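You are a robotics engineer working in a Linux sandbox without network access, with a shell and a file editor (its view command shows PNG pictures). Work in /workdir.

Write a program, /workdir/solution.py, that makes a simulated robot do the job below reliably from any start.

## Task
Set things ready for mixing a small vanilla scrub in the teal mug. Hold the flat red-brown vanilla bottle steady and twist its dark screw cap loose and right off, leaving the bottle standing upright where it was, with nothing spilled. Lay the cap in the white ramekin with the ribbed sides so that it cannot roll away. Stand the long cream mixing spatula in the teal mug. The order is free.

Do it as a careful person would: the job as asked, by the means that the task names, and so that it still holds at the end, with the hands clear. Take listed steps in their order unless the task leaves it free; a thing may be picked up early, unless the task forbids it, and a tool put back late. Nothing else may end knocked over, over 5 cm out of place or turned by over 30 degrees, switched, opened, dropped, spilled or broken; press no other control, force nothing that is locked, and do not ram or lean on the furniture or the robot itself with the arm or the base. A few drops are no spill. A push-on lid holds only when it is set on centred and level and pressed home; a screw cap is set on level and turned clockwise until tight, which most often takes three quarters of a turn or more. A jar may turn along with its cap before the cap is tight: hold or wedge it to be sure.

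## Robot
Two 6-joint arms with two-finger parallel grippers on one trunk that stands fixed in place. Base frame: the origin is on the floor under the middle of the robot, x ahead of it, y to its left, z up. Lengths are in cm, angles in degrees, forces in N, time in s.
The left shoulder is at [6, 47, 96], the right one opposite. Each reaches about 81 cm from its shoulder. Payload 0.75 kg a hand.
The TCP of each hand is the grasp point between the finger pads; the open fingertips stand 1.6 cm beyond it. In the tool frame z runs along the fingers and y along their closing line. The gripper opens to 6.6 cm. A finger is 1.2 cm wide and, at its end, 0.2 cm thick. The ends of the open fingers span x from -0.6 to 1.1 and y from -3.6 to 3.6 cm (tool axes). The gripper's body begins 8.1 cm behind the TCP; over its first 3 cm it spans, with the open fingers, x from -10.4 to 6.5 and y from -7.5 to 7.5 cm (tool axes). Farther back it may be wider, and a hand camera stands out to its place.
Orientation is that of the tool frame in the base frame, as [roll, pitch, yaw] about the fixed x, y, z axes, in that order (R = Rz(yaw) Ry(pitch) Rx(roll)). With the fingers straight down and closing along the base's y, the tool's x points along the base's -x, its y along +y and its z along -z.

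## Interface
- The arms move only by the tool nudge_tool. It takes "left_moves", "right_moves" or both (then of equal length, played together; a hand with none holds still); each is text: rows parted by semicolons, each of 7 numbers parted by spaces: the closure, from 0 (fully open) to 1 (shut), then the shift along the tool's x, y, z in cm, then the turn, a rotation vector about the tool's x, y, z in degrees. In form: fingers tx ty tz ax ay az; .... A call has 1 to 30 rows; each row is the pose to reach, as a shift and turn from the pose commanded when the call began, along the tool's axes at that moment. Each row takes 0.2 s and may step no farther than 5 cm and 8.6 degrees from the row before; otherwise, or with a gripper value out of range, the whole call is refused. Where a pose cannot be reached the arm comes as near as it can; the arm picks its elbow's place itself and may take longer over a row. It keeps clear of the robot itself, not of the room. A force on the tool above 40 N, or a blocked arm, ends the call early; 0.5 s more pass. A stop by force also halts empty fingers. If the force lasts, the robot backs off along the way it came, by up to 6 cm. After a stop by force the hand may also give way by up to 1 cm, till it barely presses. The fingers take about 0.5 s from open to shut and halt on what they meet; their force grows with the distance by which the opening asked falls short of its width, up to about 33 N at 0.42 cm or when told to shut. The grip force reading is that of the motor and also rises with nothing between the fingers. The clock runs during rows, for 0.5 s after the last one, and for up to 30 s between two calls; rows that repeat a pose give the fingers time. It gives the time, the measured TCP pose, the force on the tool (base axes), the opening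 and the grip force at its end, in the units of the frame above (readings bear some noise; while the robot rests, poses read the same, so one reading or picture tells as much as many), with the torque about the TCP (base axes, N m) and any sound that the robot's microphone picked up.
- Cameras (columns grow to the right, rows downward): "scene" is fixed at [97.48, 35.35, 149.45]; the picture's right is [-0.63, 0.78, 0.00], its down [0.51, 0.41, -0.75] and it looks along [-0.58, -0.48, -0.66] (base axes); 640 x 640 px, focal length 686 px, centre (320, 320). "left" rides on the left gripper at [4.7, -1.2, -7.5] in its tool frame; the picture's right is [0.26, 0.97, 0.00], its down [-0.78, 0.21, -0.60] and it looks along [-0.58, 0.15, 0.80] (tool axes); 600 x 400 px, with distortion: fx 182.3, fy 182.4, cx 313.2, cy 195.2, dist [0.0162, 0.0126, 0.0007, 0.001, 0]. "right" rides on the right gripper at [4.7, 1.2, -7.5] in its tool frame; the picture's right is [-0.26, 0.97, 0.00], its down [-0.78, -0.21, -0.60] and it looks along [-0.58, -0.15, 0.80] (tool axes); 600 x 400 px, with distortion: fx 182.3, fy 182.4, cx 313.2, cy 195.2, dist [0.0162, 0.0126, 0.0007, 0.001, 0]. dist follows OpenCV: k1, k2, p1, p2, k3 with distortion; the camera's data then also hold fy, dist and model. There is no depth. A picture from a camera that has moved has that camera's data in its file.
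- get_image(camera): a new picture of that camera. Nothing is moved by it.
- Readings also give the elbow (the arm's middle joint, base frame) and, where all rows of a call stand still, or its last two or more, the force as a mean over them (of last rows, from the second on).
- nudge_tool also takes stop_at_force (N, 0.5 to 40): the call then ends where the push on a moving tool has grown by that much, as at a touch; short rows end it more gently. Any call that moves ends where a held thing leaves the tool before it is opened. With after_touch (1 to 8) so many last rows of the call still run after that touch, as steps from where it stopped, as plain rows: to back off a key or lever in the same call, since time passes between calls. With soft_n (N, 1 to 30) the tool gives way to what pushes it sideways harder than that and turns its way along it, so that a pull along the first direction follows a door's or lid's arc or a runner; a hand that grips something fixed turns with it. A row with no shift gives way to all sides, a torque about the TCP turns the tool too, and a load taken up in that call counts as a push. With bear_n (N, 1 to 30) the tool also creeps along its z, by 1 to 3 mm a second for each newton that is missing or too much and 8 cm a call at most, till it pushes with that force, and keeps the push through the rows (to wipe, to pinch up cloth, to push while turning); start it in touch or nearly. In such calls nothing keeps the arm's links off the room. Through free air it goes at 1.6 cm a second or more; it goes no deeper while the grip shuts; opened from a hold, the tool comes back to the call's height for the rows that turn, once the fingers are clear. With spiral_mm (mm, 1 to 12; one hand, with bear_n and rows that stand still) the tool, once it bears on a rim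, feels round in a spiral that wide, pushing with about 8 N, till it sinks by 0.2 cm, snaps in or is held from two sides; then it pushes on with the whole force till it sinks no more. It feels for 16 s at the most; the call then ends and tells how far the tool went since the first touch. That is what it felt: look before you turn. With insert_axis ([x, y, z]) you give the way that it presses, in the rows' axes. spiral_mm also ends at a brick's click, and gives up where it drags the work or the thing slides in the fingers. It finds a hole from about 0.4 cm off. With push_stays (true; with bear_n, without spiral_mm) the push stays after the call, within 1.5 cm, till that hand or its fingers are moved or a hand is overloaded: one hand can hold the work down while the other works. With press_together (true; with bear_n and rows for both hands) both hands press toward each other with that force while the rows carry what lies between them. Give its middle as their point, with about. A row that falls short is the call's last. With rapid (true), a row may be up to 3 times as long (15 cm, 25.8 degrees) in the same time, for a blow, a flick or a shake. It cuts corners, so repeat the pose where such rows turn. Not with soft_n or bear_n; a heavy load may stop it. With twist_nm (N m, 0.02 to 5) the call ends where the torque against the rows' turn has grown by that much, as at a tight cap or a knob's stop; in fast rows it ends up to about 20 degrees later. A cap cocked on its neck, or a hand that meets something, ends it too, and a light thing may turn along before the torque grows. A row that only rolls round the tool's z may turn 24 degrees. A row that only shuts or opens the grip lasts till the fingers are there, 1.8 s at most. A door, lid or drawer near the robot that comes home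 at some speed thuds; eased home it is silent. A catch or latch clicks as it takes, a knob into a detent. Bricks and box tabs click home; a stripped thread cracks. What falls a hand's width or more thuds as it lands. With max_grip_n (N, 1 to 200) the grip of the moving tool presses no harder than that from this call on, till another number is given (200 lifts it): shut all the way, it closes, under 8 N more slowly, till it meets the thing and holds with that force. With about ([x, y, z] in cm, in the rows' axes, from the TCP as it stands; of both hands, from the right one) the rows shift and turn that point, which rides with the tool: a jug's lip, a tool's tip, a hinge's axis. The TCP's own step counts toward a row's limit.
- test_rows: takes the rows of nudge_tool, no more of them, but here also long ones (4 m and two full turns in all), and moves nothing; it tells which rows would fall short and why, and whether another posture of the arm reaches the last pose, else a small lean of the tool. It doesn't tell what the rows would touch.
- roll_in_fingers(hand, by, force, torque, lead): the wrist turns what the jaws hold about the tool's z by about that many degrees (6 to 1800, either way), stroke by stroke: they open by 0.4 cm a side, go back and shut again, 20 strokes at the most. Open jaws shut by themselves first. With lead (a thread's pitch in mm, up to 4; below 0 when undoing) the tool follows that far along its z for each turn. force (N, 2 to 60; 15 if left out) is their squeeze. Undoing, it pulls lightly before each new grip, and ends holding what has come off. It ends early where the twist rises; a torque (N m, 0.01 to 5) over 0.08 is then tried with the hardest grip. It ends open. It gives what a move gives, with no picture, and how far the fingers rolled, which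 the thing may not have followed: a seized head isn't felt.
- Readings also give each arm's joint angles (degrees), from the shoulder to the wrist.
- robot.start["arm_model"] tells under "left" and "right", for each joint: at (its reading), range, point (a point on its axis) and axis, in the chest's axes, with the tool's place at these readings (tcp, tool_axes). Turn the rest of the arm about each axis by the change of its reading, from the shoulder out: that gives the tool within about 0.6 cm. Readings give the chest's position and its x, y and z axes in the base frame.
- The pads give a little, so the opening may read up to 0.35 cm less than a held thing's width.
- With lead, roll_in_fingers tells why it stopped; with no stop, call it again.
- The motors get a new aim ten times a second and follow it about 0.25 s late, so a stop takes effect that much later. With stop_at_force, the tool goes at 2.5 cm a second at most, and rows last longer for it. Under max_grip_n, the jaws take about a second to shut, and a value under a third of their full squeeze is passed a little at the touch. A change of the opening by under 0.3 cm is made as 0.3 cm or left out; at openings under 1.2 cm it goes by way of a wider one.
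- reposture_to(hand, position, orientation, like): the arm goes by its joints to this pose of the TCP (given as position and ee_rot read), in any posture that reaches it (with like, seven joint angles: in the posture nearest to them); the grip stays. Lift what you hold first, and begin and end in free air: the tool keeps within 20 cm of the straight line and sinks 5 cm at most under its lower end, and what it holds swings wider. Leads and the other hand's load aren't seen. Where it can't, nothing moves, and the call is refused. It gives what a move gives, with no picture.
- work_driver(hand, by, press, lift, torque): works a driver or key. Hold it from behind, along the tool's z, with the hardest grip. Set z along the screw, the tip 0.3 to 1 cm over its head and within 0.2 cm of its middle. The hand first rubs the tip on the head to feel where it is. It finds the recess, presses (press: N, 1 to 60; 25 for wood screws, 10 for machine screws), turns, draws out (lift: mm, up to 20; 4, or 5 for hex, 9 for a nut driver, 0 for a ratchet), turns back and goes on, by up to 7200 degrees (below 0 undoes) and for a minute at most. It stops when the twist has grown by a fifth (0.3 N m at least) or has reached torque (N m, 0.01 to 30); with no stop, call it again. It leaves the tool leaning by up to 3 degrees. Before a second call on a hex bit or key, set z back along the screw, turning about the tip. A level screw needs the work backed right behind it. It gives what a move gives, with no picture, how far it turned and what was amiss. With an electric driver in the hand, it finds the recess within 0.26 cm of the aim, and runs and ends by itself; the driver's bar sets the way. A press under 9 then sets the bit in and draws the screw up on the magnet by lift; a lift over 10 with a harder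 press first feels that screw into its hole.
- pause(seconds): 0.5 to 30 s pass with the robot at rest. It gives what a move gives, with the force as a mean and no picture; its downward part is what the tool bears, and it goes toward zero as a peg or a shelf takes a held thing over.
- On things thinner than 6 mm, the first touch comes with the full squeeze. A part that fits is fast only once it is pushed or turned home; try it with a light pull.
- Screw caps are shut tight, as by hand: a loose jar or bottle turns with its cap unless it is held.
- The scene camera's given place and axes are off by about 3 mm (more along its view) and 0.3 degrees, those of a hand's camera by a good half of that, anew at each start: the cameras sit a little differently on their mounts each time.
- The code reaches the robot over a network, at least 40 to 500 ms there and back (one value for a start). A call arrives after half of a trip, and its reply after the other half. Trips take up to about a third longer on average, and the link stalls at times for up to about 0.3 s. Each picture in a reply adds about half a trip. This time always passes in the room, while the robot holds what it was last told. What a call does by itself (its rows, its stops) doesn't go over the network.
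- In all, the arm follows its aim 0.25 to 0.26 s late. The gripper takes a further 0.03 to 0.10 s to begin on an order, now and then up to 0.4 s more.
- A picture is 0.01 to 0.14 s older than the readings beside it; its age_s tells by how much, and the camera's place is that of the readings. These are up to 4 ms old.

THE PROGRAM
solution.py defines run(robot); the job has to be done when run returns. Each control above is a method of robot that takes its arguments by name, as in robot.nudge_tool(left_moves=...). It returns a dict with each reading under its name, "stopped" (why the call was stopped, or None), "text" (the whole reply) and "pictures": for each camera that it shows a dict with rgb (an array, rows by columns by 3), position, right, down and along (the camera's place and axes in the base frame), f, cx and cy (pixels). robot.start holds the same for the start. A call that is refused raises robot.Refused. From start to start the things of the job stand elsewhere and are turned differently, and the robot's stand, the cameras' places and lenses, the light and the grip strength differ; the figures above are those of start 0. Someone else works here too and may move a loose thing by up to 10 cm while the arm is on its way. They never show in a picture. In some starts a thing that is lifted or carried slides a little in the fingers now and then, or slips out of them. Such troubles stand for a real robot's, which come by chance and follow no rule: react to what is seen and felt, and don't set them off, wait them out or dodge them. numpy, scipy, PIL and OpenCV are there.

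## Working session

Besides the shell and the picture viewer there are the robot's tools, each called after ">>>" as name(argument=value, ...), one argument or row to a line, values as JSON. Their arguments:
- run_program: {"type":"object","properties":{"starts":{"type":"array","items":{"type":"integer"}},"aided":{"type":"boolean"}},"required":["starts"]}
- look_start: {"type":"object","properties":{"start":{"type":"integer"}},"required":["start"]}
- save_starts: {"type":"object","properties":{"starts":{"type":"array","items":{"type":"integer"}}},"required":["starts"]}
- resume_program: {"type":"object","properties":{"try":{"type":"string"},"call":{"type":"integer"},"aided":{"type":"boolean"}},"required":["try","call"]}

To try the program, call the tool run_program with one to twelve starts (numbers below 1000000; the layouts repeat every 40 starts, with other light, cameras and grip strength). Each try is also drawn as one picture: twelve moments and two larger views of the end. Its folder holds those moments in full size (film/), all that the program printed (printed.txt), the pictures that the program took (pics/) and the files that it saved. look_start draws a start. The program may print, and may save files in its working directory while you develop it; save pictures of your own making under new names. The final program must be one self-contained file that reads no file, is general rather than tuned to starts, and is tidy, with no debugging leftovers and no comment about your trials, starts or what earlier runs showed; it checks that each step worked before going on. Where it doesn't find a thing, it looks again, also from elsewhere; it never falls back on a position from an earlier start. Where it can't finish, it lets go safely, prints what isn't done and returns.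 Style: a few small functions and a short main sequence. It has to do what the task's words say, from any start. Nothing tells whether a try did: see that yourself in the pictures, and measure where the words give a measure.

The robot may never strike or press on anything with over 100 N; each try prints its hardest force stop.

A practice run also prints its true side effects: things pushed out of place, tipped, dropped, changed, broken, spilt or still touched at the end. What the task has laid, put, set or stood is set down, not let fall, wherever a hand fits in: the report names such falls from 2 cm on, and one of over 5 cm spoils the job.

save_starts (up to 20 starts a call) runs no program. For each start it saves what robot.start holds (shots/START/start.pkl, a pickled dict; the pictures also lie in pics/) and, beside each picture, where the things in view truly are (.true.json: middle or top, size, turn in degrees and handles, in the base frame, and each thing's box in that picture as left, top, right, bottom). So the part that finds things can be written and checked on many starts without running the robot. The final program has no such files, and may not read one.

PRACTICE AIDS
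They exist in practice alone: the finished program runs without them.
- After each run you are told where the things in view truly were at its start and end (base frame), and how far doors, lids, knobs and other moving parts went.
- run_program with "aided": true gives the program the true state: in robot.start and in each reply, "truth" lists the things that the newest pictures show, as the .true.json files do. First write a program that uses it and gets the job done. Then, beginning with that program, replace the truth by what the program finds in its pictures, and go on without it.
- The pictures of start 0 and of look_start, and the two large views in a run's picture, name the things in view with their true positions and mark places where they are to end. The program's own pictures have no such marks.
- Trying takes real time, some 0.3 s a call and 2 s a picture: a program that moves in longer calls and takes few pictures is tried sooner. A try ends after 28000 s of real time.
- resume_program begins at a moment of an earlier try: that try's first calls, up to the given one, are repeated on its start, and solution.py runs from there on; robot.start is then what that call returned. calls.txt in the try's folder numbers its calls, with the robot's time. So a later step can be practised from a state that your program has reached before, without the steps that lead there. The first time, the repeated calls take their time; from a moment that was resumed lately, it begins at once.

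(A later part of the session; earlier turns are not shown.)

View /workdir/dev/z.png

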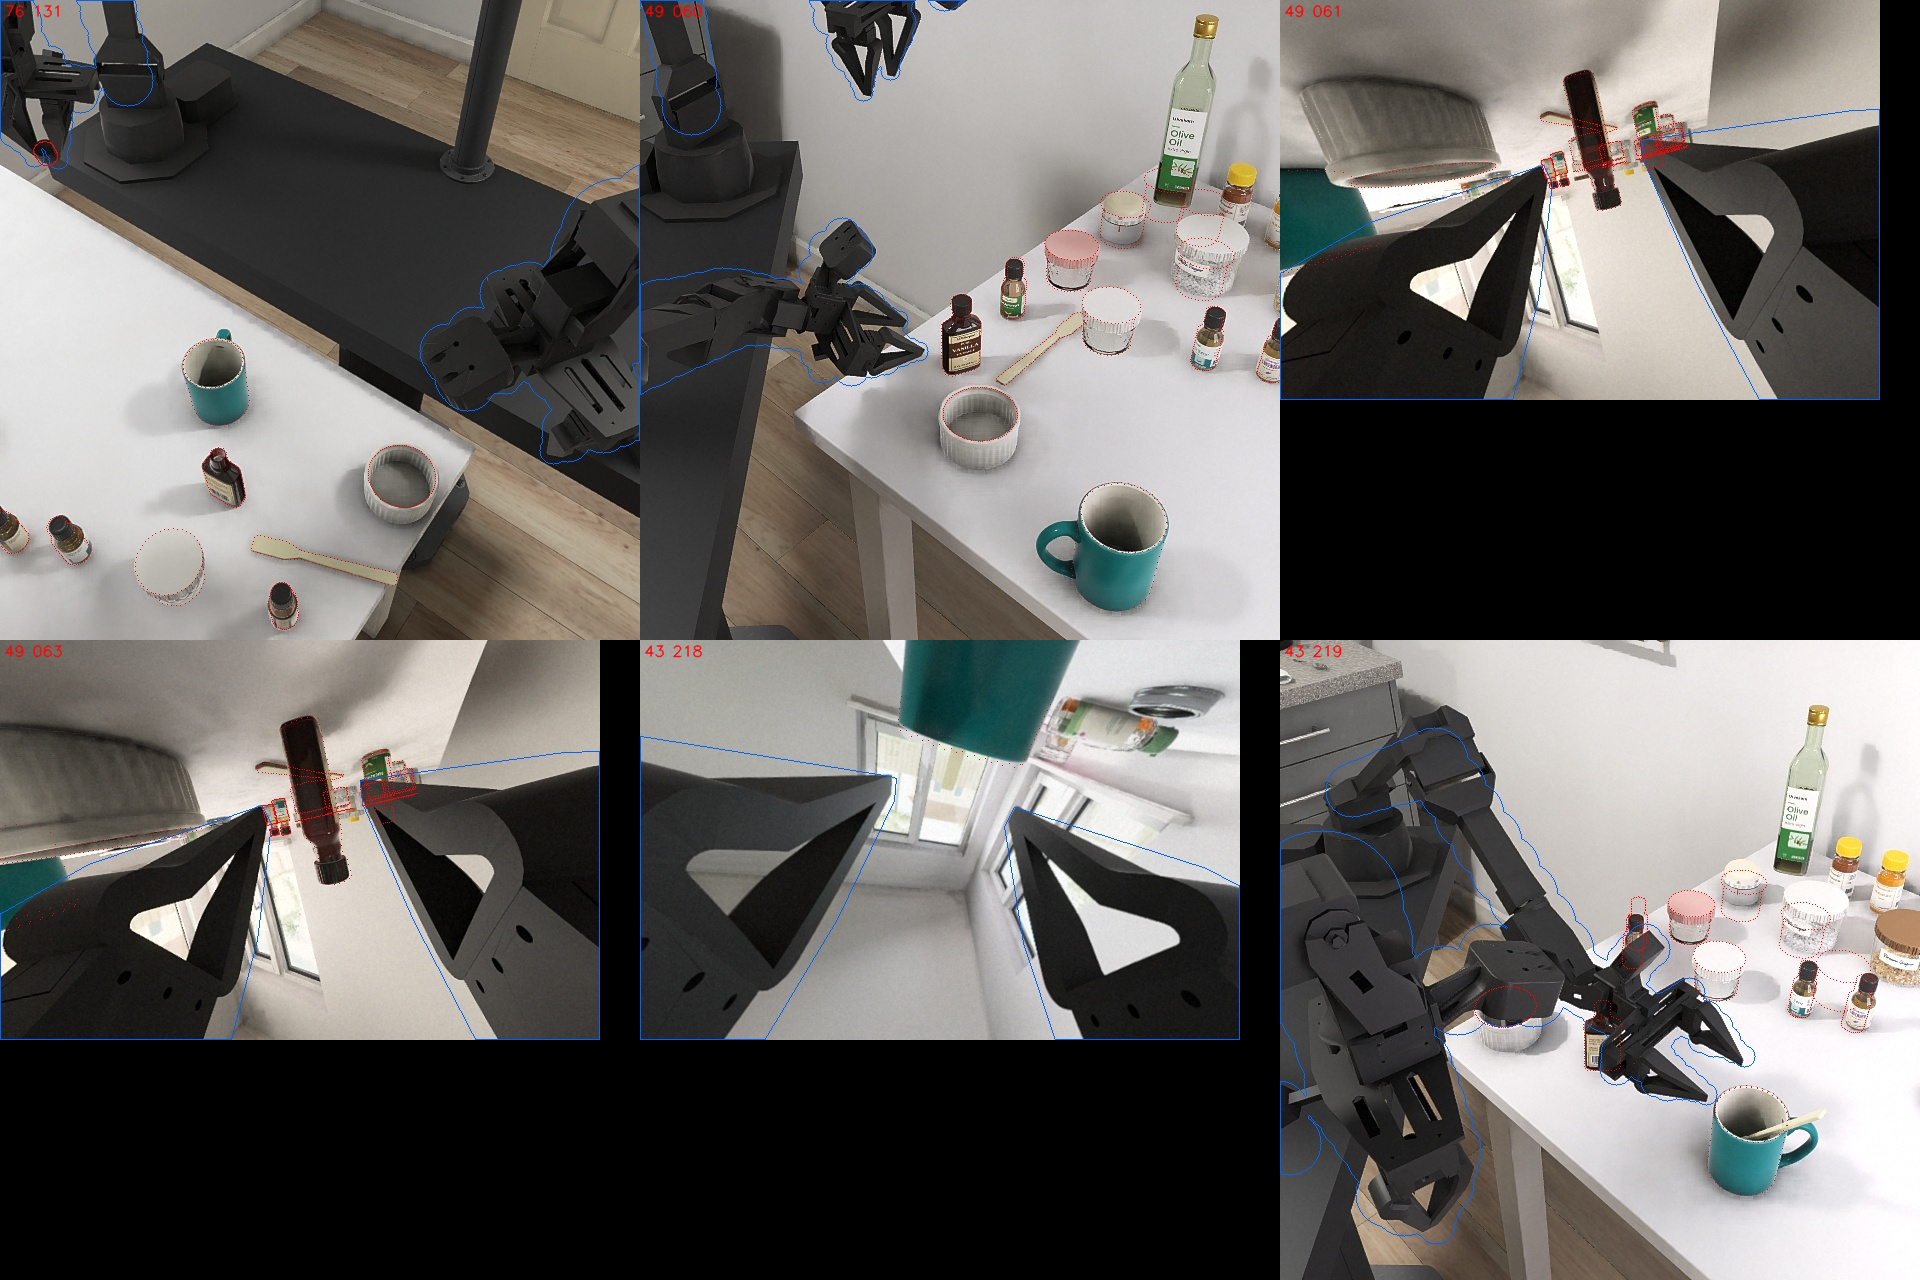

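```bash
cd /workdir; wc -l src/*; cat dev/mk.sh; cat src/a_geometry.py src/c_arm.py
```

```text
  174 src/a_geometry.py
  321 src/b_vision.py
  133 src/c_arm.py
  136 src/d_map.py
  187 src/e_bench.py
  308 src/f_plan.py
  372 src/g_steps.py
 1631 total
#!/bin/bash
# mk.sh [final | extra files...]
cd /workdir
python - "$@" <<'P'
import sys,glob
parts=[open(f).read().rstrip('\n') for f in sorted(glob.glob('src/[a-y]_*.py'))]
if sys.argv[1:]!=['final']: parts+=[open(f'dev/{n}.py').read().strip('\n') for n in sys.argv[1:]+['wrap']]
open('solution.py','w').write('\n\n\n'.join(parts)+'\n')
P
python -m py_compile solution.py && wc -l solution.py
"""Uncap the vanilla bottle, lay the cap in the ramekin, stand the spatula in the mug.

Lengths are in cm and angles in degrees, in the robot's base frame. The scene camera
finds the things; each hand's camera then tells where that hand truly is among them.
"""
import collections
import contextlib
import copy
import functools
import itertools
import math
from dataclasses import dataclass, replace

import cv2
import numpy as np
from scipy import ndimage
from scipy.linalg import block_diag
from scipy.spatial.distance import cdist
from scipy.spatial.transform import Rotation

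TABLE = 76.0
UP = np.array([0.0, 0.0, 1.0])
SIDE = {"left": -1, "right": 1}


class Trouble(Exception):
    """A step did not work out."""


class Stopped(Trouble):
    """A move ended early."""


# ---------------------------------------------------------------- poses and kinematics

def spin(vector):
    """Rotation matrix of a rotation vector."""
    return cv2.Rodrigues(np.radians(vector))[0]


def turn_of(matrix):
    """Rotation vector of a rotation matrix."""
    return Rotation.from_matrix(matrix).as_rotvec(degrees=True)


def rz(angle):
    c, s = math.cos(math.radians(angle)), math.sin(math.radians(angle))
    return np.array([[c, -s, 0], [s, c, 0], [0, 0, 1]])


def ry(angle):
    c, s = math.cos(math.radians(angle)), math.sin(math.radians(angle))
    return np.array([[c, 0, s], [0, 1, 0], [-s, 0, c]])


def bearing(vector):
    return np.degrees(np.arctan2(vector[1], vector[0]))


def wrap(angle, period=360):
    return (angle + period / 2) % period - period / 2


def aim(heading, tilt=0, roll=0):
    """Tool axes with the fingers tilted from straight down toward a heading."""
    return rz(heading) @ ry(180 - tilt) @ rz(roll)


@dataclass(frozen=True)
class Pose:
    p: np.ndarray
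    R: np.ndarray

    def __matmul__(self, other):
        return Pose(self.p + self.R @ other.p, self.R @ other.R)

    def inverse(self):
        return Pose(-self.R.T @ self.p, self.R.T)

    def place(self, points):
        return self.p + np.asarray(points) @ self.R.T

    def moved(self, shift, turn=None):
        """Shifted, and turned about its own origin, along the base's axes."""
        return Pose(self.p + shift, self.R if turn is None else spin(turn) @ self.R)

    def offset_to(self, other):
        return np.r_[other.p - self.p, turn_of(other.R @ self.R.T)]

    def span_to(self, other):
        """The length of the way to another pose, with 2.5 degrees counted as 1 cm."""
        offset = self.offset_to(other)
        return max(np.linalg.norm(offset[:3]), np.linalg.norm(offset[3:]) / 2.5)

    def back(self, distance):
        """Drawn back along its own z."""
        return self.moved(-distance * self.R[:, 2])

    def toward(self, other, shares):
        """Poses on the straight way to another one."""
        offset = self.offset_to(other)
        return [self.moved(share * offset[:3], share * offset[3:]) for share in shares]


def on_table(x, y, yaw=0, height=0):
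    return Pose(np.array([x, y, TABLE + height]), rz(yaw))


UPPER_ARM, FOREARM, HAND, ELBOW_BEND = 30.59, 30.0, 19.97, 11.31
JOINT_LOW = np.array([-174, -103, 20, -174, -104, -174])
JOINT_HIGH = np.array([174, 69.8, 174, 174, 125, 174])


def in_range(q, margin=0):
    return np.all((JOINT_LOW + margin < q) & (q < JOINT_HIGH - margin))


def shoulder(side):
    return np.array([6.0, -47.0 * SIDE[side], 96.0])


def forward(side, q):
    """Tool pose and elbow point at six joint angles."""
    s = SIDE[side]
    waist = rz(s * q[0])
    elbow = shoulder(side) + UPPER_ARM * (waist @ ry(q[1] + ELBOW_BEND))[:, 2]
    forearm = waist @ ry(q[1] + q[2])
    R = forearm @ rz(s * q[3]) @ ry(q[4]) @ rz(s * q[5])
    return Pose(elbow + FOREARM * forearm[:, 2] + HAND * R[:, 2], R), elbow


def postures(side, pose):
    """The joint angles that reach a tool pose: two sets, or none."""
    s = SIDE[side]
    wrist = pose.p - HAND * pose.R[:, 2] - shoulder(side)
    cosine = (wrist @ wrist - UPPER_ARM ** 2 - FOREARM ** 2) / (2 * UPPER_ARM * FOREARM)
    if abs(cosine) > 1:
        return []
    bend = np.arccos(cosine)
    lean = np.arctan2(np.hypot(*wrist[:2]), wrist[2]) - np.arctan2(
        FOREARM * np.sin(bend), UPPER_ARM + FOREARM * cosine)
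    arm = [s * bearing(wrist), np.degrees(lean) - ELBOW_BEND, np.degrees(bend) + ELBOW_BEND]
    W = (rz(bearing(wrist)) @ ry(arm[1] + arm[2])).T @ pose.R
    pitch = np.degrees(np.arccos(np.clip(W[2, 2], -1, 1)))
    return [np.array(arm + [s * bearing(k * W[:2, 2]), k * pitch, s * bearing(k * W[2, :2] * [-1, 1])])
            for k in (1, -1)]


FINGER_BALLS = 18


@functools.lru_cache
def hand_balls(opening):
    """The gripper as balls (x, y, z, radius) in the tool frame, the fingers first."""
    finger = [(0, .3, 1, .6), (0, .4, -.3, .9), (0, .7, -1.8, 1.3), (-1, 1, -3.2, 1.2), (1.3, 1, -3.2, 1.2),
              (-1.5, 1, -4.8, 1.2), (1.9, 1, -4.6, 1.2), (-1, 1, -6.5, 1.2), (1, 1, -6.5, 1.2)]
    balls = [(x, s * (y + opening / 2), z, r) for s in (-1, 1) for x, y, z, r in finger]
    balls += [(s * (2.3 - .17 * abs(y)), y, -8.5, 1.3) for s in (-1, 0, 1) for y in np.linspace(-6.4, 6.4, 9)]
    balls += [(5.4, y, -8.3, 1.1) for y in (-1.3, 1.3)]
    balls += [(x, y, z, 1.3) for y in (-1.1, 1.1)
              for x, z in [(-9.4, -11), (-9.9, -12), (-7.6, -12), (-8, -13), (-5, -12.8)]]
    return np.array(balls + [(0, 0, z, 3.2) for z in (-12, -15, -18, -20)])


def arm_balls(side, tool, elbow, opening):
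    """Gripper, forearm and upper arm as balls in the base frame."""
    hand, steps, wrist = hand_balls(opening), np.arange(1, 9)[:, None] / 8, tool.back(HAND).p
    centres = [tool.place(hand[:, :3]), wrist + steps * (elbow - wrist), elbow + steps * (shoulder(side) - elbow)]
    return np.column_stack([np.concatenate(centres), np.append(hand[:, 3], [3.6] * 16)])


def apart(balls, others):
    """The least gap between two sets of balls."""
    return (cdist(balls[:, :3], others[:, :3]) - balls[:, 3:] - others[:, 3]).min()
# ---------------------------------------------------------------- the arms

WIDEST = 6.6
LAG_RISING = np.array([-.1, .6, 0, -.1, -.15, -.2])
LAG_FALLING = np.array([.1, 2.1, .5, .1, .2, .2])
MOST_PUSH = 2.5
FIRST_DOUBT = np.array([1, 1, 1, 2.5, 2.5, 2.5, .5, .5, .3, .5, .5, .5])
FRESH_DOUBT = np.array([.03, .03, .03, .1, .1, .1, .12, .12, .12, .35, .35, .35])


class Arm:
    """One arm: its readings, its last command and how far it truly is from its readings.

    That error is six joint offsets and a shift and turn of the tool. Friction keeps each joint
    behind its command by a lag that depends on the way it last moved.
    """

    def __init__(self, robot, side):
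        self.robot, self.side = robot, side
        self.error, self.doubt = np.zeros(12), np.diag(FIRST_DOUBT ** 2)
        self.closure, self.load, self.grasp, self.partner = 0.0, None, None, None
        self.read(robot.start)
        self.command = self.q - (LAG_RISING + LAG_FALLING) / 2
        self.mount = forward(side, self.q)[0].inverse() @ View(side, robot.start["pictures"][side]).camera

    def read(self, reply):
        self.q = np.delete(reply[self.side + "_joint angles"], 2)
        self.opening = reply[self.side + "_grip_width"]
        if self.load:
            self.load.pose = self.tool() @ self.grasp.pose.inverse()

    def heed(self, command, reply):
        self.read(reply)
        self.partner.read(reply)
        self.command = self.q - (LAG_RISING + LAG_FALLING) / 2 if reply["stopped"] else command
        if reply["stopped"]:
            raise Stopped(f"the {self.side} arm was stopped: {reply['stopped']}")

    def tool(self, q=None):
        """The tool's true pose, as far as it is known."""
        pose = forward(self.side, (self.q if q is None else q) + self.error[:6])[0]
        return pose.moved(self.error[6:9], self.error[9:])

    def balls(self, path=None, opening=None):
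        """The arm as balls, in its posture or in each of a path's."""
        path = np.atleast_2d(self.q if path is None else path)
        return np.concatenate([arm_balls(self.side, self.tool(q), forward(self.side, q)[1], opening or self.opening)
                               for q in path])

    def postures(self, pose, like=None):
        """Readings at which the tool is truly at a pose, the nearest first."""
        found = [q - self.error[:6] for q in postures(self.side, pose.moved(-self.error[6:9], -self.error[9:]))]
        like = self.q if like is None else like
        return sorted(filter(in_range, found), key=lambda q: abs(q - like).sum())

    def trace(self, poses, q):
        """Postures that pass smoothly through poses, starting next to q; None if there are none."""
        path = []
        for pose in poses:
            near = self.postures(pose, q)
            if not near or abs(near[0] - q).max() > 35:
                return None
            q = near[0]
            path.append(q)
        return path

    def calibrate(self, view, things, slacks):
        """Learn the arm's error from where its camera sees things."""
        tool = self.tool()
        rates = [tool.offset_to(self.tool(self.q + step)) * 100 for step in np.eye(6) * .01]
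        root = np.linalg.cholesky(self.doubt + np.diag(FRESH_DOUBT ** 2))
        sway = np.c_[np.transpose(rates), np.eye(6)] @ root
        change, doubt = align(view, things, slacks, tool, sway, register(view, things, tool, sway))
        self.error, self.doubt = self.error + root @ change, root @ doubt @ root.T

    def send(self, commands):
        origin = forward(self.side, self.command)[0].inverse()
        steps = [origin @ forward(self.side, q)[0] for q in commands]
        rows = [(self.closure, *step.p, *turn_of(step.R)) for step in steps]
        text = ";".join(" ".join(f"{value:.3f}" for value in row) for row in rows)
        return self.robot.nudge_tool(**{self.side + "_moves": text})

    def follow(self, path, push=MOST_PUSH):
        """Pass through postures, about one a row, with commands that lead by the joints' lag and keep some push."""
        lag = np.clip(self.q - self.command, LAG_RISING - push, LAG_FALLING + push)
        commands = [self.command]
        for last, q in zip([self.q] + path, path):
            lag = np.clip(lag - 8 * (q - last), np.minimum(lag, LAG_RISING), np.maximum(lag, LAG_FALLING))
            span = forward(self.side, commands[-1])[0].span_to(forward(self.side, q - lag)[0])
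            commands.extend(np.linspace(commands[-1], q - lag, int(span / 3.2) + 2)[1:])
        for first in range(1, len(commands), 29):
            rows = commands[first:first + 29]
            self.heed(rows[-1], self.send(rows + rows[-1:]))

    def relax(self):
        self.follow([self.q], push=0)

    def line_to(self, goal, pace):
        """Postures on a straight line of the tool, about pace cm apart; None if they are out of reach."""
        count = int(self.tool().span_to(goal) / pace) + 1
        return self.trace(self.tool().toward(goal, np.arange(1, count + 1) / count), self.q)

    def glide(self, goal, pace=1.5):
        path = self.line_to(goal, pace)
        if path is None:
            raise Trouble(f"the {self.side} arm cannot reach where it should go")
        self.follow(path)

    def settle(self, goal, pace=1.5, within=.15):
        """Glide to a pose in free air and take up what the joints fall short."""
        for _ in range(4):
            offset = self.tool().offset_to(goal)
            if np.linalg.norm(offset[:3]) < within and np.linalg.norm(offset[3:]) < 6 * within:
                return
            self.glide(goal, pace)
        note('unsettled', self.side, self.tool().offset_to(goal), self.q - self.command)
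        if self.tool().span_to(goal) > within + .6:
            raise Trouble(f"something is in the way of the {self.side} hand")

    def swing(self, way):
        """Pass through postures on straight lines of the joints, then pin the robot's command to the last one."""
        lines = [np.linspace(a, b, int(abs(b - a).max() / 6) + 2)[1:] for a, b in zip([self.q] + way, way)]
        self.follow(list(np.concatenate(lines)))
        pose = forward(self.side, self.command)[0]
        with contextlib.suppress(self.robot.Refused):
            self.heed(self.command, self.robot.reposture_to(
                hand=self.side, position=pose.p.tolist(), like=np.insert(self.command, 2, 0).tolist(),
                orientation=Rotation.from_matrix(pose.R).as_euler("xyz", degrees=True).tolist()))
        note('swing', self.side, self.q - way[-1])

    def grip(self, opening):
        self.closure = float(np.clip(1 - opening / WIDEST, 0, 1))
        self.heed(self.command, self.send([self.command]))
```

```bash
cd /workdir; cat src/e_bench.py src/d_map.py
```

```text
# ---------------------------------------------------------------- what is known of the work place

TABLE_TOP = Thing("table", on_table(0, 0, 0, -40))
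STAND = Thing("stand", on_table(-12, 0))
REST = np.array([32.0, -8, 98, 0, 90, 0])
VESSELS = {"spatula": "mug", "cap": "ramekin"}
SETTLED = np.array([.1, .1, 0, 0, 0, 1])


class Bench:
    """The two arms, the things of the job and all that is in their way."""

    def __init__(self, robot):
        self.robot = robot
        self.arms = {side: Arm(robot, side) for side in SIDE}
        self.arms["left"].partner, self.arms["right"].partner = self.arms["right"], self.arms["left"]
        self.shapes = {"mug": "mug", "bottle": "capped", "ramekin": "ramekin", "spatula": "spatula"}
        self.things, self.clutter, self.stowed, self.tried = {}, [], set(), set()
        self.handle = self.depth = self.home = self.last_grasp = None
        self.unscrewed, self.setbacks = 0, collections.Counter()

    def cap_is_off(self):
        self.shapes.update(bottle="bottle", cap="cap")
        self.things["bottle"].shape = "bottle"

    def forget(self, *things):
        self.things = {name: thing for name, thing in self.things.items() if thing not in things}

    def free_arms(self):
        return [arm for arm in self.arms.values() if not arm.load]

    def carrying(self, thing):
        return next((arm for arm in self.arms.values() if arm.load is thing), None)

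    def standing(self):
        """The things of the job that are on the table."""
        return [thing for thing in self.things.values() if not self.carrying(thing)]

    def obstacles(self):
        things = [*self.standing(), *self.clutter, self.handle, STAND, TABLE_TOP]
        if "spatula" in self.stowed and "mug" in self.things:
            things.append(Thing("any lean", self.things["mug"].pose.moved(11.5 * UP)))
        return [thing for thing in things if thing]

    def round_about(self, thing):
        return [other for other in self.obstacles() if other not in (thing, TABLE_TOP)]

    def picture(self, camera):
        view = View(camera, self.robot.get_image(camera=camera)["pictures"][camera])
        for arm in self.arms.values():
            if arm.side == camera:
                view.camera = arm.tool() @ forward(arm.side, arm.q)[0].inverse() @ view.camera
                view.hide_fingers(arm.tool(), arm.opening)
            else:
                view.hide_balls(arm.balls())
        return view

    def uncovered(self, view, thing):
        """A view with all that may stand in front of a thing, or be taken for it, hidden."""
        others = [*self.things.values(), *self.clutter]
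        far = np.linalg.norm(thing.pose.p - view.camera.p)
        return view.without([other for other in others if other is not thing and (
            thing.shape == "spatula" or np.linalg.norm(other.pose.p - view.camera.p) < far)])

    def look(self, arm, target=None):
        """Find the hand among the things by its camera; a target has to be seen where it is thought to be."""
        view, things = self.picture(arm.side), self.standing()
        before = arm.error, arm.doubt, [thing.pose for thing in things]
        slacks = [SETTLED * (3 if thing is target else 1) for thing in things]
        arm.calibrate(view, things, slacks)
        view.camera = arm.tool() @ arm.mount
        note('look', arm.side, arm.error, target and target.pose.p)
        if target and missing(self.uncovered(view, target), target):
            arm.error, arm.doubt, poses = before
            for thing, pose in zip(things, poses):
                thing.pose = pose
            raise Trouble(f"the {target.shape} is no longer where it was")
        return view

    def check(self):
        """Make sure by the scene camera that no standing thing has been moved; gives those that it sees."""
        view, in_sight = self.picture("scene"), []
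        for thing in self.standing():
            clear, twin = self.uncovered(view, thing), replace(thing)
            align(clear, [twin], [STANDING])
            seen, backed = backing(clear, twin)
            note('check', thing.shape, '%.2f %.2f' % (seen, backed), twin.pose.p - thing.pose.p)
            if seen > .4:
                if backed < .5 or np.linalg.norm(twin.pose.p - thing.pose.p) > 1.2:
                    raise Trouble(f"the {thing.shape} is no longer where it was")
                in_sight.append(thing)
        return in_sight

    def unknown(self):
        return [name for name in self.shapes if name not in self.things and name not in self.stowed]

    def in_vessel(self, views, name):
        """Tell if a thing that has been carried toward its vessel is seen in it."""
        vessel, shown = self.things.get(VESSELS.get(name)), spatula_in if name == "spatula" else cap_in
        return name in self.tried and vessel and any(shown(self.uncovered(view, vessel), vessel) for view in views)

    def find(self, views):
        """Look for the things whose place is not known: in their vessels first, then on the table."""
        for name in self.unknown():
            others = list(self.things.values()) + (self.clutter if name == "cap" else [])
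            if self.in_vessel(views, name):
                self.stowed.add(name)
            elif thing := locate(views, self.shapes[name], others):
                self.things[name] = thing

    def survey(self, spread):
        """Find the things, the clutter and the table's edge with the scene camera and the free hands' cameras."""
        self.rest()
        self.forget(*self.standing())
        self.stowed.clear()
        views = [self.picture("scene")]
        self.find(views)
        middle = np.mean([thing.pose.p for thing in self.standing()] or [on_table(50, 0).p], 0)
        for arm in self.free_arms():
            for shift in np.array([(-4, 0, 0), (4, 9, 0), (4, -9, 0)]):
                self.travel(arm, vantage(arm, middle + spread * shift))
                views.append(self.look(arm))
            views.append(self.picture("scene"))
            self.travel(arm, REST)
        doubtful = [t for t in self.standing() if support([self.uncovered(view, t) for view in views], t) < .8]
        note('doubtful', [t.shape for t in doubtful])
        self.forget(*doubtful)
        self.find(views)
        if self.unknown():
            raise Trouble(f"cannot find the {' or the '.join(self.unknown())}")
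        self.handle, things = handle_of(self.things["mug"], views), self.standing()
        if len(self.free_arms()) == 2:
            votes = table_votes(views, things)
            self.depth = depth_inside(votes >= 2)
            self.clutter = find_clutter(views, things + [self.handle], depth_inside(votes >= 1) > 2)

    def rooms(self, arm, path, opening=None, load=None, leeway=(), gone=None):
        """The least gap round an arm in each posture of a path.

        A load is (shape, pose in the tool). It and the fingers have a leeway toward some things.
        A thing that is gone does not count.
        """
        balls = arm.balls(path, opening).reshape(len(path), -1, 4)
        hand, body = balls[:, :FINGER_BALLS], balls[:, FINGER_BALLS:]
        if load:
            hand = np.concatenate([hand, [bulk_balls(load[0], arm.tool(q) @ load[1]) for q in path]], 1)
        things, partner = [thing for thing in self.obstacles() if thing is not gone], arm.partner.balls()
        leeway = [dict(leeway).get(thing, 0) for thing in things]
        return np.min([(gaps(things, body[..., :3]) - body[..., 3]).min(1),
                       (gaps(things, hand[..., :3], leeway=leeway) - hand[..., 3]).min(1),
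                       [apart(own, partner) for own in balls]], 0)

    def travel(self, arm, goal):
        """Swing an arm to a posture by the clearest of some ways."""
        load = arm.load and (arm.load.shape, arm.grasp.pose.inverse())
        least = min(*self.rooms(arm, [arm.q], load=load), 0) - .3
        rises = itertools.product([np.array([0, rise, 0, 0, 0, 0]) for rise in (0, 10, 20, 35)], repeat=2)
        ways = [[arm.q - first, goal - second, goal] for first, second in rises]
        best = np.inf, None
        for way in ways + [[first, REST, second, goal] for first, second, _ in ways]:
            legs = [(a, b) for a, b in zip([arm.q] + way, way) if abs(b - a).max() > .5]
            path = [q for a, b in legs for q in np.linspace(a, b, int(abs(b - a) @ [.4, .4, .3, .1, .15, .1]) + 2)]
            cost = .1 * len(path) + len(legs)
            if path and cost < best[0]:
                room = self.rooms(arm, path, load=load)
                cost += 10 * np.exp(-room).sum() if room.min() > least else np.inf
            if cost < best[0]:
                best = cost, legs
        if best[1] is None:
            raise Trouble(f"the {arm.side} arm has no clear way")
        arm.swing([q for _, q in best[1]])

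    def rest(self):
        for arm in self.arms.values():
            if abs(arm.q - REST).max() > 3:
                self.travel(arm, REST)


def vantage(arm, point):
    """A posture high over the table in which the hand points at a place."""
    away = (point - shoulder(arm.side)) * [1, 1, 0]
    for short in range(4, 60, 2):
        where = point - short * away / np.linalg.norm(away) + 30 * UP
        found = arm.postures(Pose(where, aim(bearing(away), np.degrees(np.arctan2(short, 30)))), REST)
        if found and found[0][2] > 40:
            return found[0]
    raise Trouble("no posture to look from")
# ---------------------------------------------------------------- the table and what else stands on it

GRID = np.moveaxis(np.mgrid[20:80:1., -55:50:1., TABLE:TABLE + 1][..., 0], 0, -1)


def gaps(things, points, filled=False, leeway=0):
    """Distance from each of some points to the nearest bulk of some things, plus each thing's leeway."""
    long, wide, radius, height, hollow = np.array([SHAPES[thing.shape].bulk for thing in things]).T[..., None]
    places, axes = np.array([thing.pose.p for thing in things]), np.array([thing.pose.R for thing in things])
    x, y, z = np.moveaxis((np.reshape(points, (-1, 3)) - places[:, None]) @ axes, -1, 0)
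    across = np.hypot(np.maximum(abs(x) - long, 0), np.maximum(abs(y) - wide, 0)) - radius
    across = across if filled else np.where(hollow, abs(across + .2) - .2, across)
    above = abs(z - height / 2) - height / 2
    distance = np.hypot(np.maximum(across, 0), np.maximum(above, 0)) + np.minimum(np.maximum(across, above), 0)
    return (distance + np.reshape(leeway, (-1, 1))).min(0).reshape(np.shape(points)[:-1])


def bulk_balls(shape, pose):
    """A thing's bulk as balls."""
    long, _, radius, height, _ = SHAPES[shape].bulk
    rise = max(height / 2 - radius, 0)
    xs, zs = (np.linspace(-half, half, int(half + 1.5)) for half in (long, rise))
    centres = pose.place([(x, 0, z + height / 2) for x in xs for z in zs])
    return np.c_[centres, np.full(len(centres), radius)]


def table_votes(views, things):
    """For each cell of the grid, how many cameras see it on the smooth, pale surface round the things."""
    near = GRID[gaps(things, GRID) < 6]
    bare = {}
    for view in views:
        colour = cv2.GaussianBlur(view.rgb, (0, 0), 1.2) / view.white
        light = colour.mean(2).clip(.05)
        plain = (light > .45) & (np.ptp(colour, axis=2) < .12 * light) & (np.hypot(*np.gradient(np.log(light))) < .015)
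        patches, _ = ndimage.label(ndimage.binary_opening(plain & (view.hidden == 0), iterations=3))
        sizes = np.bincount(view.pick(patches, view.project(near)))[1:]
        table = np.isin(patches, 1 + np.flatnonzero(sizes > .08 * len(near)))
        bare[view.name] = bare.get(view.name, False) | (view.pick(table, view.project(GRID)) > 0)
    return sum(bare.values())


def depth_inside(cells):
    """For each cell of the grid, how far it lies inside the convex hull of some cells."""
    hull = np.zeros(cells.shape, np.uint8)
    cv2.fillConvexPoly(hull, cv2.convexHull(np.argwhere(cells)[:, ::-1]), 1)
    return ndimage.distance_transform_edt(hull)


def likeness(views, shape, cells):
    """For some cells of the grid, how well all views back a round shape that stands there."""
    backed, seen = np.zeros((2, *cells.shape))
    for view, (i, j) in itertools.product(views, np.unique(np.argwhere(cells) // 5 * 5, axis=0)):
        block = np.s_[i:i + 5, j:j + 5]
        thing = Thing(shape, on_table(*GRID[i + 2, j + 2, :2]))
        if view.pick(view.rgb[..., 0], view.project(thing.pose.p + 3 * UP), -1) >= 0:
            points, normals = outline(view, thing, 40)
            pixels = view.project(points + GRID[block][..., None, :])
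            backed[block] += edge_score(view, thing, pixels, normals, 3)
            seen[block] += (view.pick(view.hidden, pixels, 1) == 0).mean(-1)
    return cells * backed / (seen + .5)


def find_clutter(views, things, cells):
    """The small bottles and jars that stand about."""
    found = []
    for shape, least in (("vial", .45), ("jar", .72)):
        scores = likeness([view.without(things + found) for view in views], shape, cells)
        for i, j in sorted(np.argwhere(scores > least), key=lambda cell: -scores[tuple(cell)]):
            if gaps(things + found, GRID[i, j], True) > SHAPES[shape].bulk[2]:
                block = np.s_[max(i - 1, 0):i + 2, max(j - 1, 0):j + 2]
                found.append(Thing(shape, on_table(*np.average(GRID[block], (0, 1), np.exp(12 * scores[block]))[:2])))
    return found


def handle_of(mug, views):
    """The mug's handle: on the side where the views show teal beside the mug."""
    bow = np.array([(5.5, 0, 2.6), (6.9, 0, 4), (7.2, 0, 5.5), (6.9, 0, 7), (5.5, 0, 8)])
    yaws = np.arange(0, 360, 5)
    bows, scores = mug.pose.p + np.array([bow @ rz(yaw).T for yaw in yaws]), 0
    for view in views:
        teal = (view.cues["teal"].clip(0, 1.5) - .6) * (view.without([mug]).hidden == 0)
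        scores = scores + view.pick(teal, view.project(bows)).sum(1)
    turn = rz(yaws[scores.argmax()])
    return Thing("handle", Pose(mug.pose.p + 5.7 * turn[:, 0], turn))


# ---------------------------------------------------------------- things in the fingers and in their vessels

def cream_cover(view, parts, poses):
    """For each pose of some parts: how many pixels of their shadow are cream, less those that clearly are not."""
    cream = cv2.dilate((view.cues["cream"] / 2 - .6).clip(0, 1), np.ones((4, 4)))
    smooth = cv2.GaussianBlur(view.rgb, (0, 0), 1)
    unclear = ((smooth / view.white).max(2) < .3) | (smooth.min(2) > 245)
    worth = (cream - (1 - cream) * np.where(unclear, .1, .7)).astype(np.float32)
    return np.array([worth[view.shadow(*map(pose.place, parts)) > 0].sum() for pose in poses])


def hanging(views, spatula, tool):
    """The new pose of the held spatula, if it has clearly swung about the fingertips or slid through them."""
    pinch = spatula.pose.inverse().place(tool.back(-1.4).p)[0] * np.eye(3)[0]
    changes = np.array([(0, 0), *itertools.product(range(-90, 91, 6), (-3, -1.5, 0, 1.5, 3, 4.5))])
    poses = [spatula.pose @ Pose(pinch + ry(swing) @ ([slide, 0, 0] - pinch), ry(swing)) for swing, slide in changes]
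    tips = np.array([pose.place([8.7, 0, 0]) for pose in poses])
    covers = [cream_cover(view, SPATULA, poses) for view in views]
    scores = sum(cover / (max(cover.max(), 0) + 1000) for cover in covers) - abs(changes) @ [.001, .03]
    best = np.where(tool.inverse().place(tips)[:, 2] > -8, scores, -9).argmax()
    note('hanging', changes[best], '%.2f' % (scores[best] - scores[0]), *[np.array([c[k] for c in covers]).round() for k in (0, best)])
    return poses[best] if scores[best] > scores[0] + .3 and np.linalg.norm(tips[best] - tips[0]) > 2 else None


def spatula_in(view, mug):
    """Tell if a view shows the spatula's handle standing out of the mug."""
    view, scores = view.without([mug]), [0]
    for heading, lean in itertools.product(range(0, 360, 8), (15, 22, 30, 38)):
        axes = rz(heading) @ ry(90 + lean)
        rim = mug.pose.p + rz(heading) @ [3.4, 0, 9.6]
        end = Thing("end", Pose(rim - (8.5 / axes[2, 0] + 8.7) * axes[:, 0], axes))
        points, normals = outline(view, end, 30)
        pixels = view.project(end.pose.place(points))
        if len(pixels) and np.ptp(pixels, axis=0).max() > 25:
            scores.append(edge_score(view, end, pixels, normals, 3))
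    note('spatula_in', view.name, max(scores))
    return max(scores) > .58


def cap_in(view, ramekin):
    """Tell if a view shows a patch of the cap's size in the ramekin that is redder than the rest."""
    inside = view.shadow(ramekin.pose.place(drum(3.7, 4.4))) > view.hidden
    size = int(view.focal[0] / np.linalg.norm(ramekin.pose.p - view.camera.p)) + 1
    if inside.sum() < 8 * size ** 2:
        return False
    red, green, _ = np.moveaxis(np.log(cv2.GaussianBlur(view.rgb, (0, 0), 1.5) / view.white + .01), 2, 0)
    redder = (red - green - np.median((red - green)[inside])) * inside
    patches = cv2.erode(redder, cv2.getStructuringElement(cv2.MORPH_ELLIPSE, (size, size)))
    note('cap_in', view.name, patches.max())
    return patches.max() > .04
```

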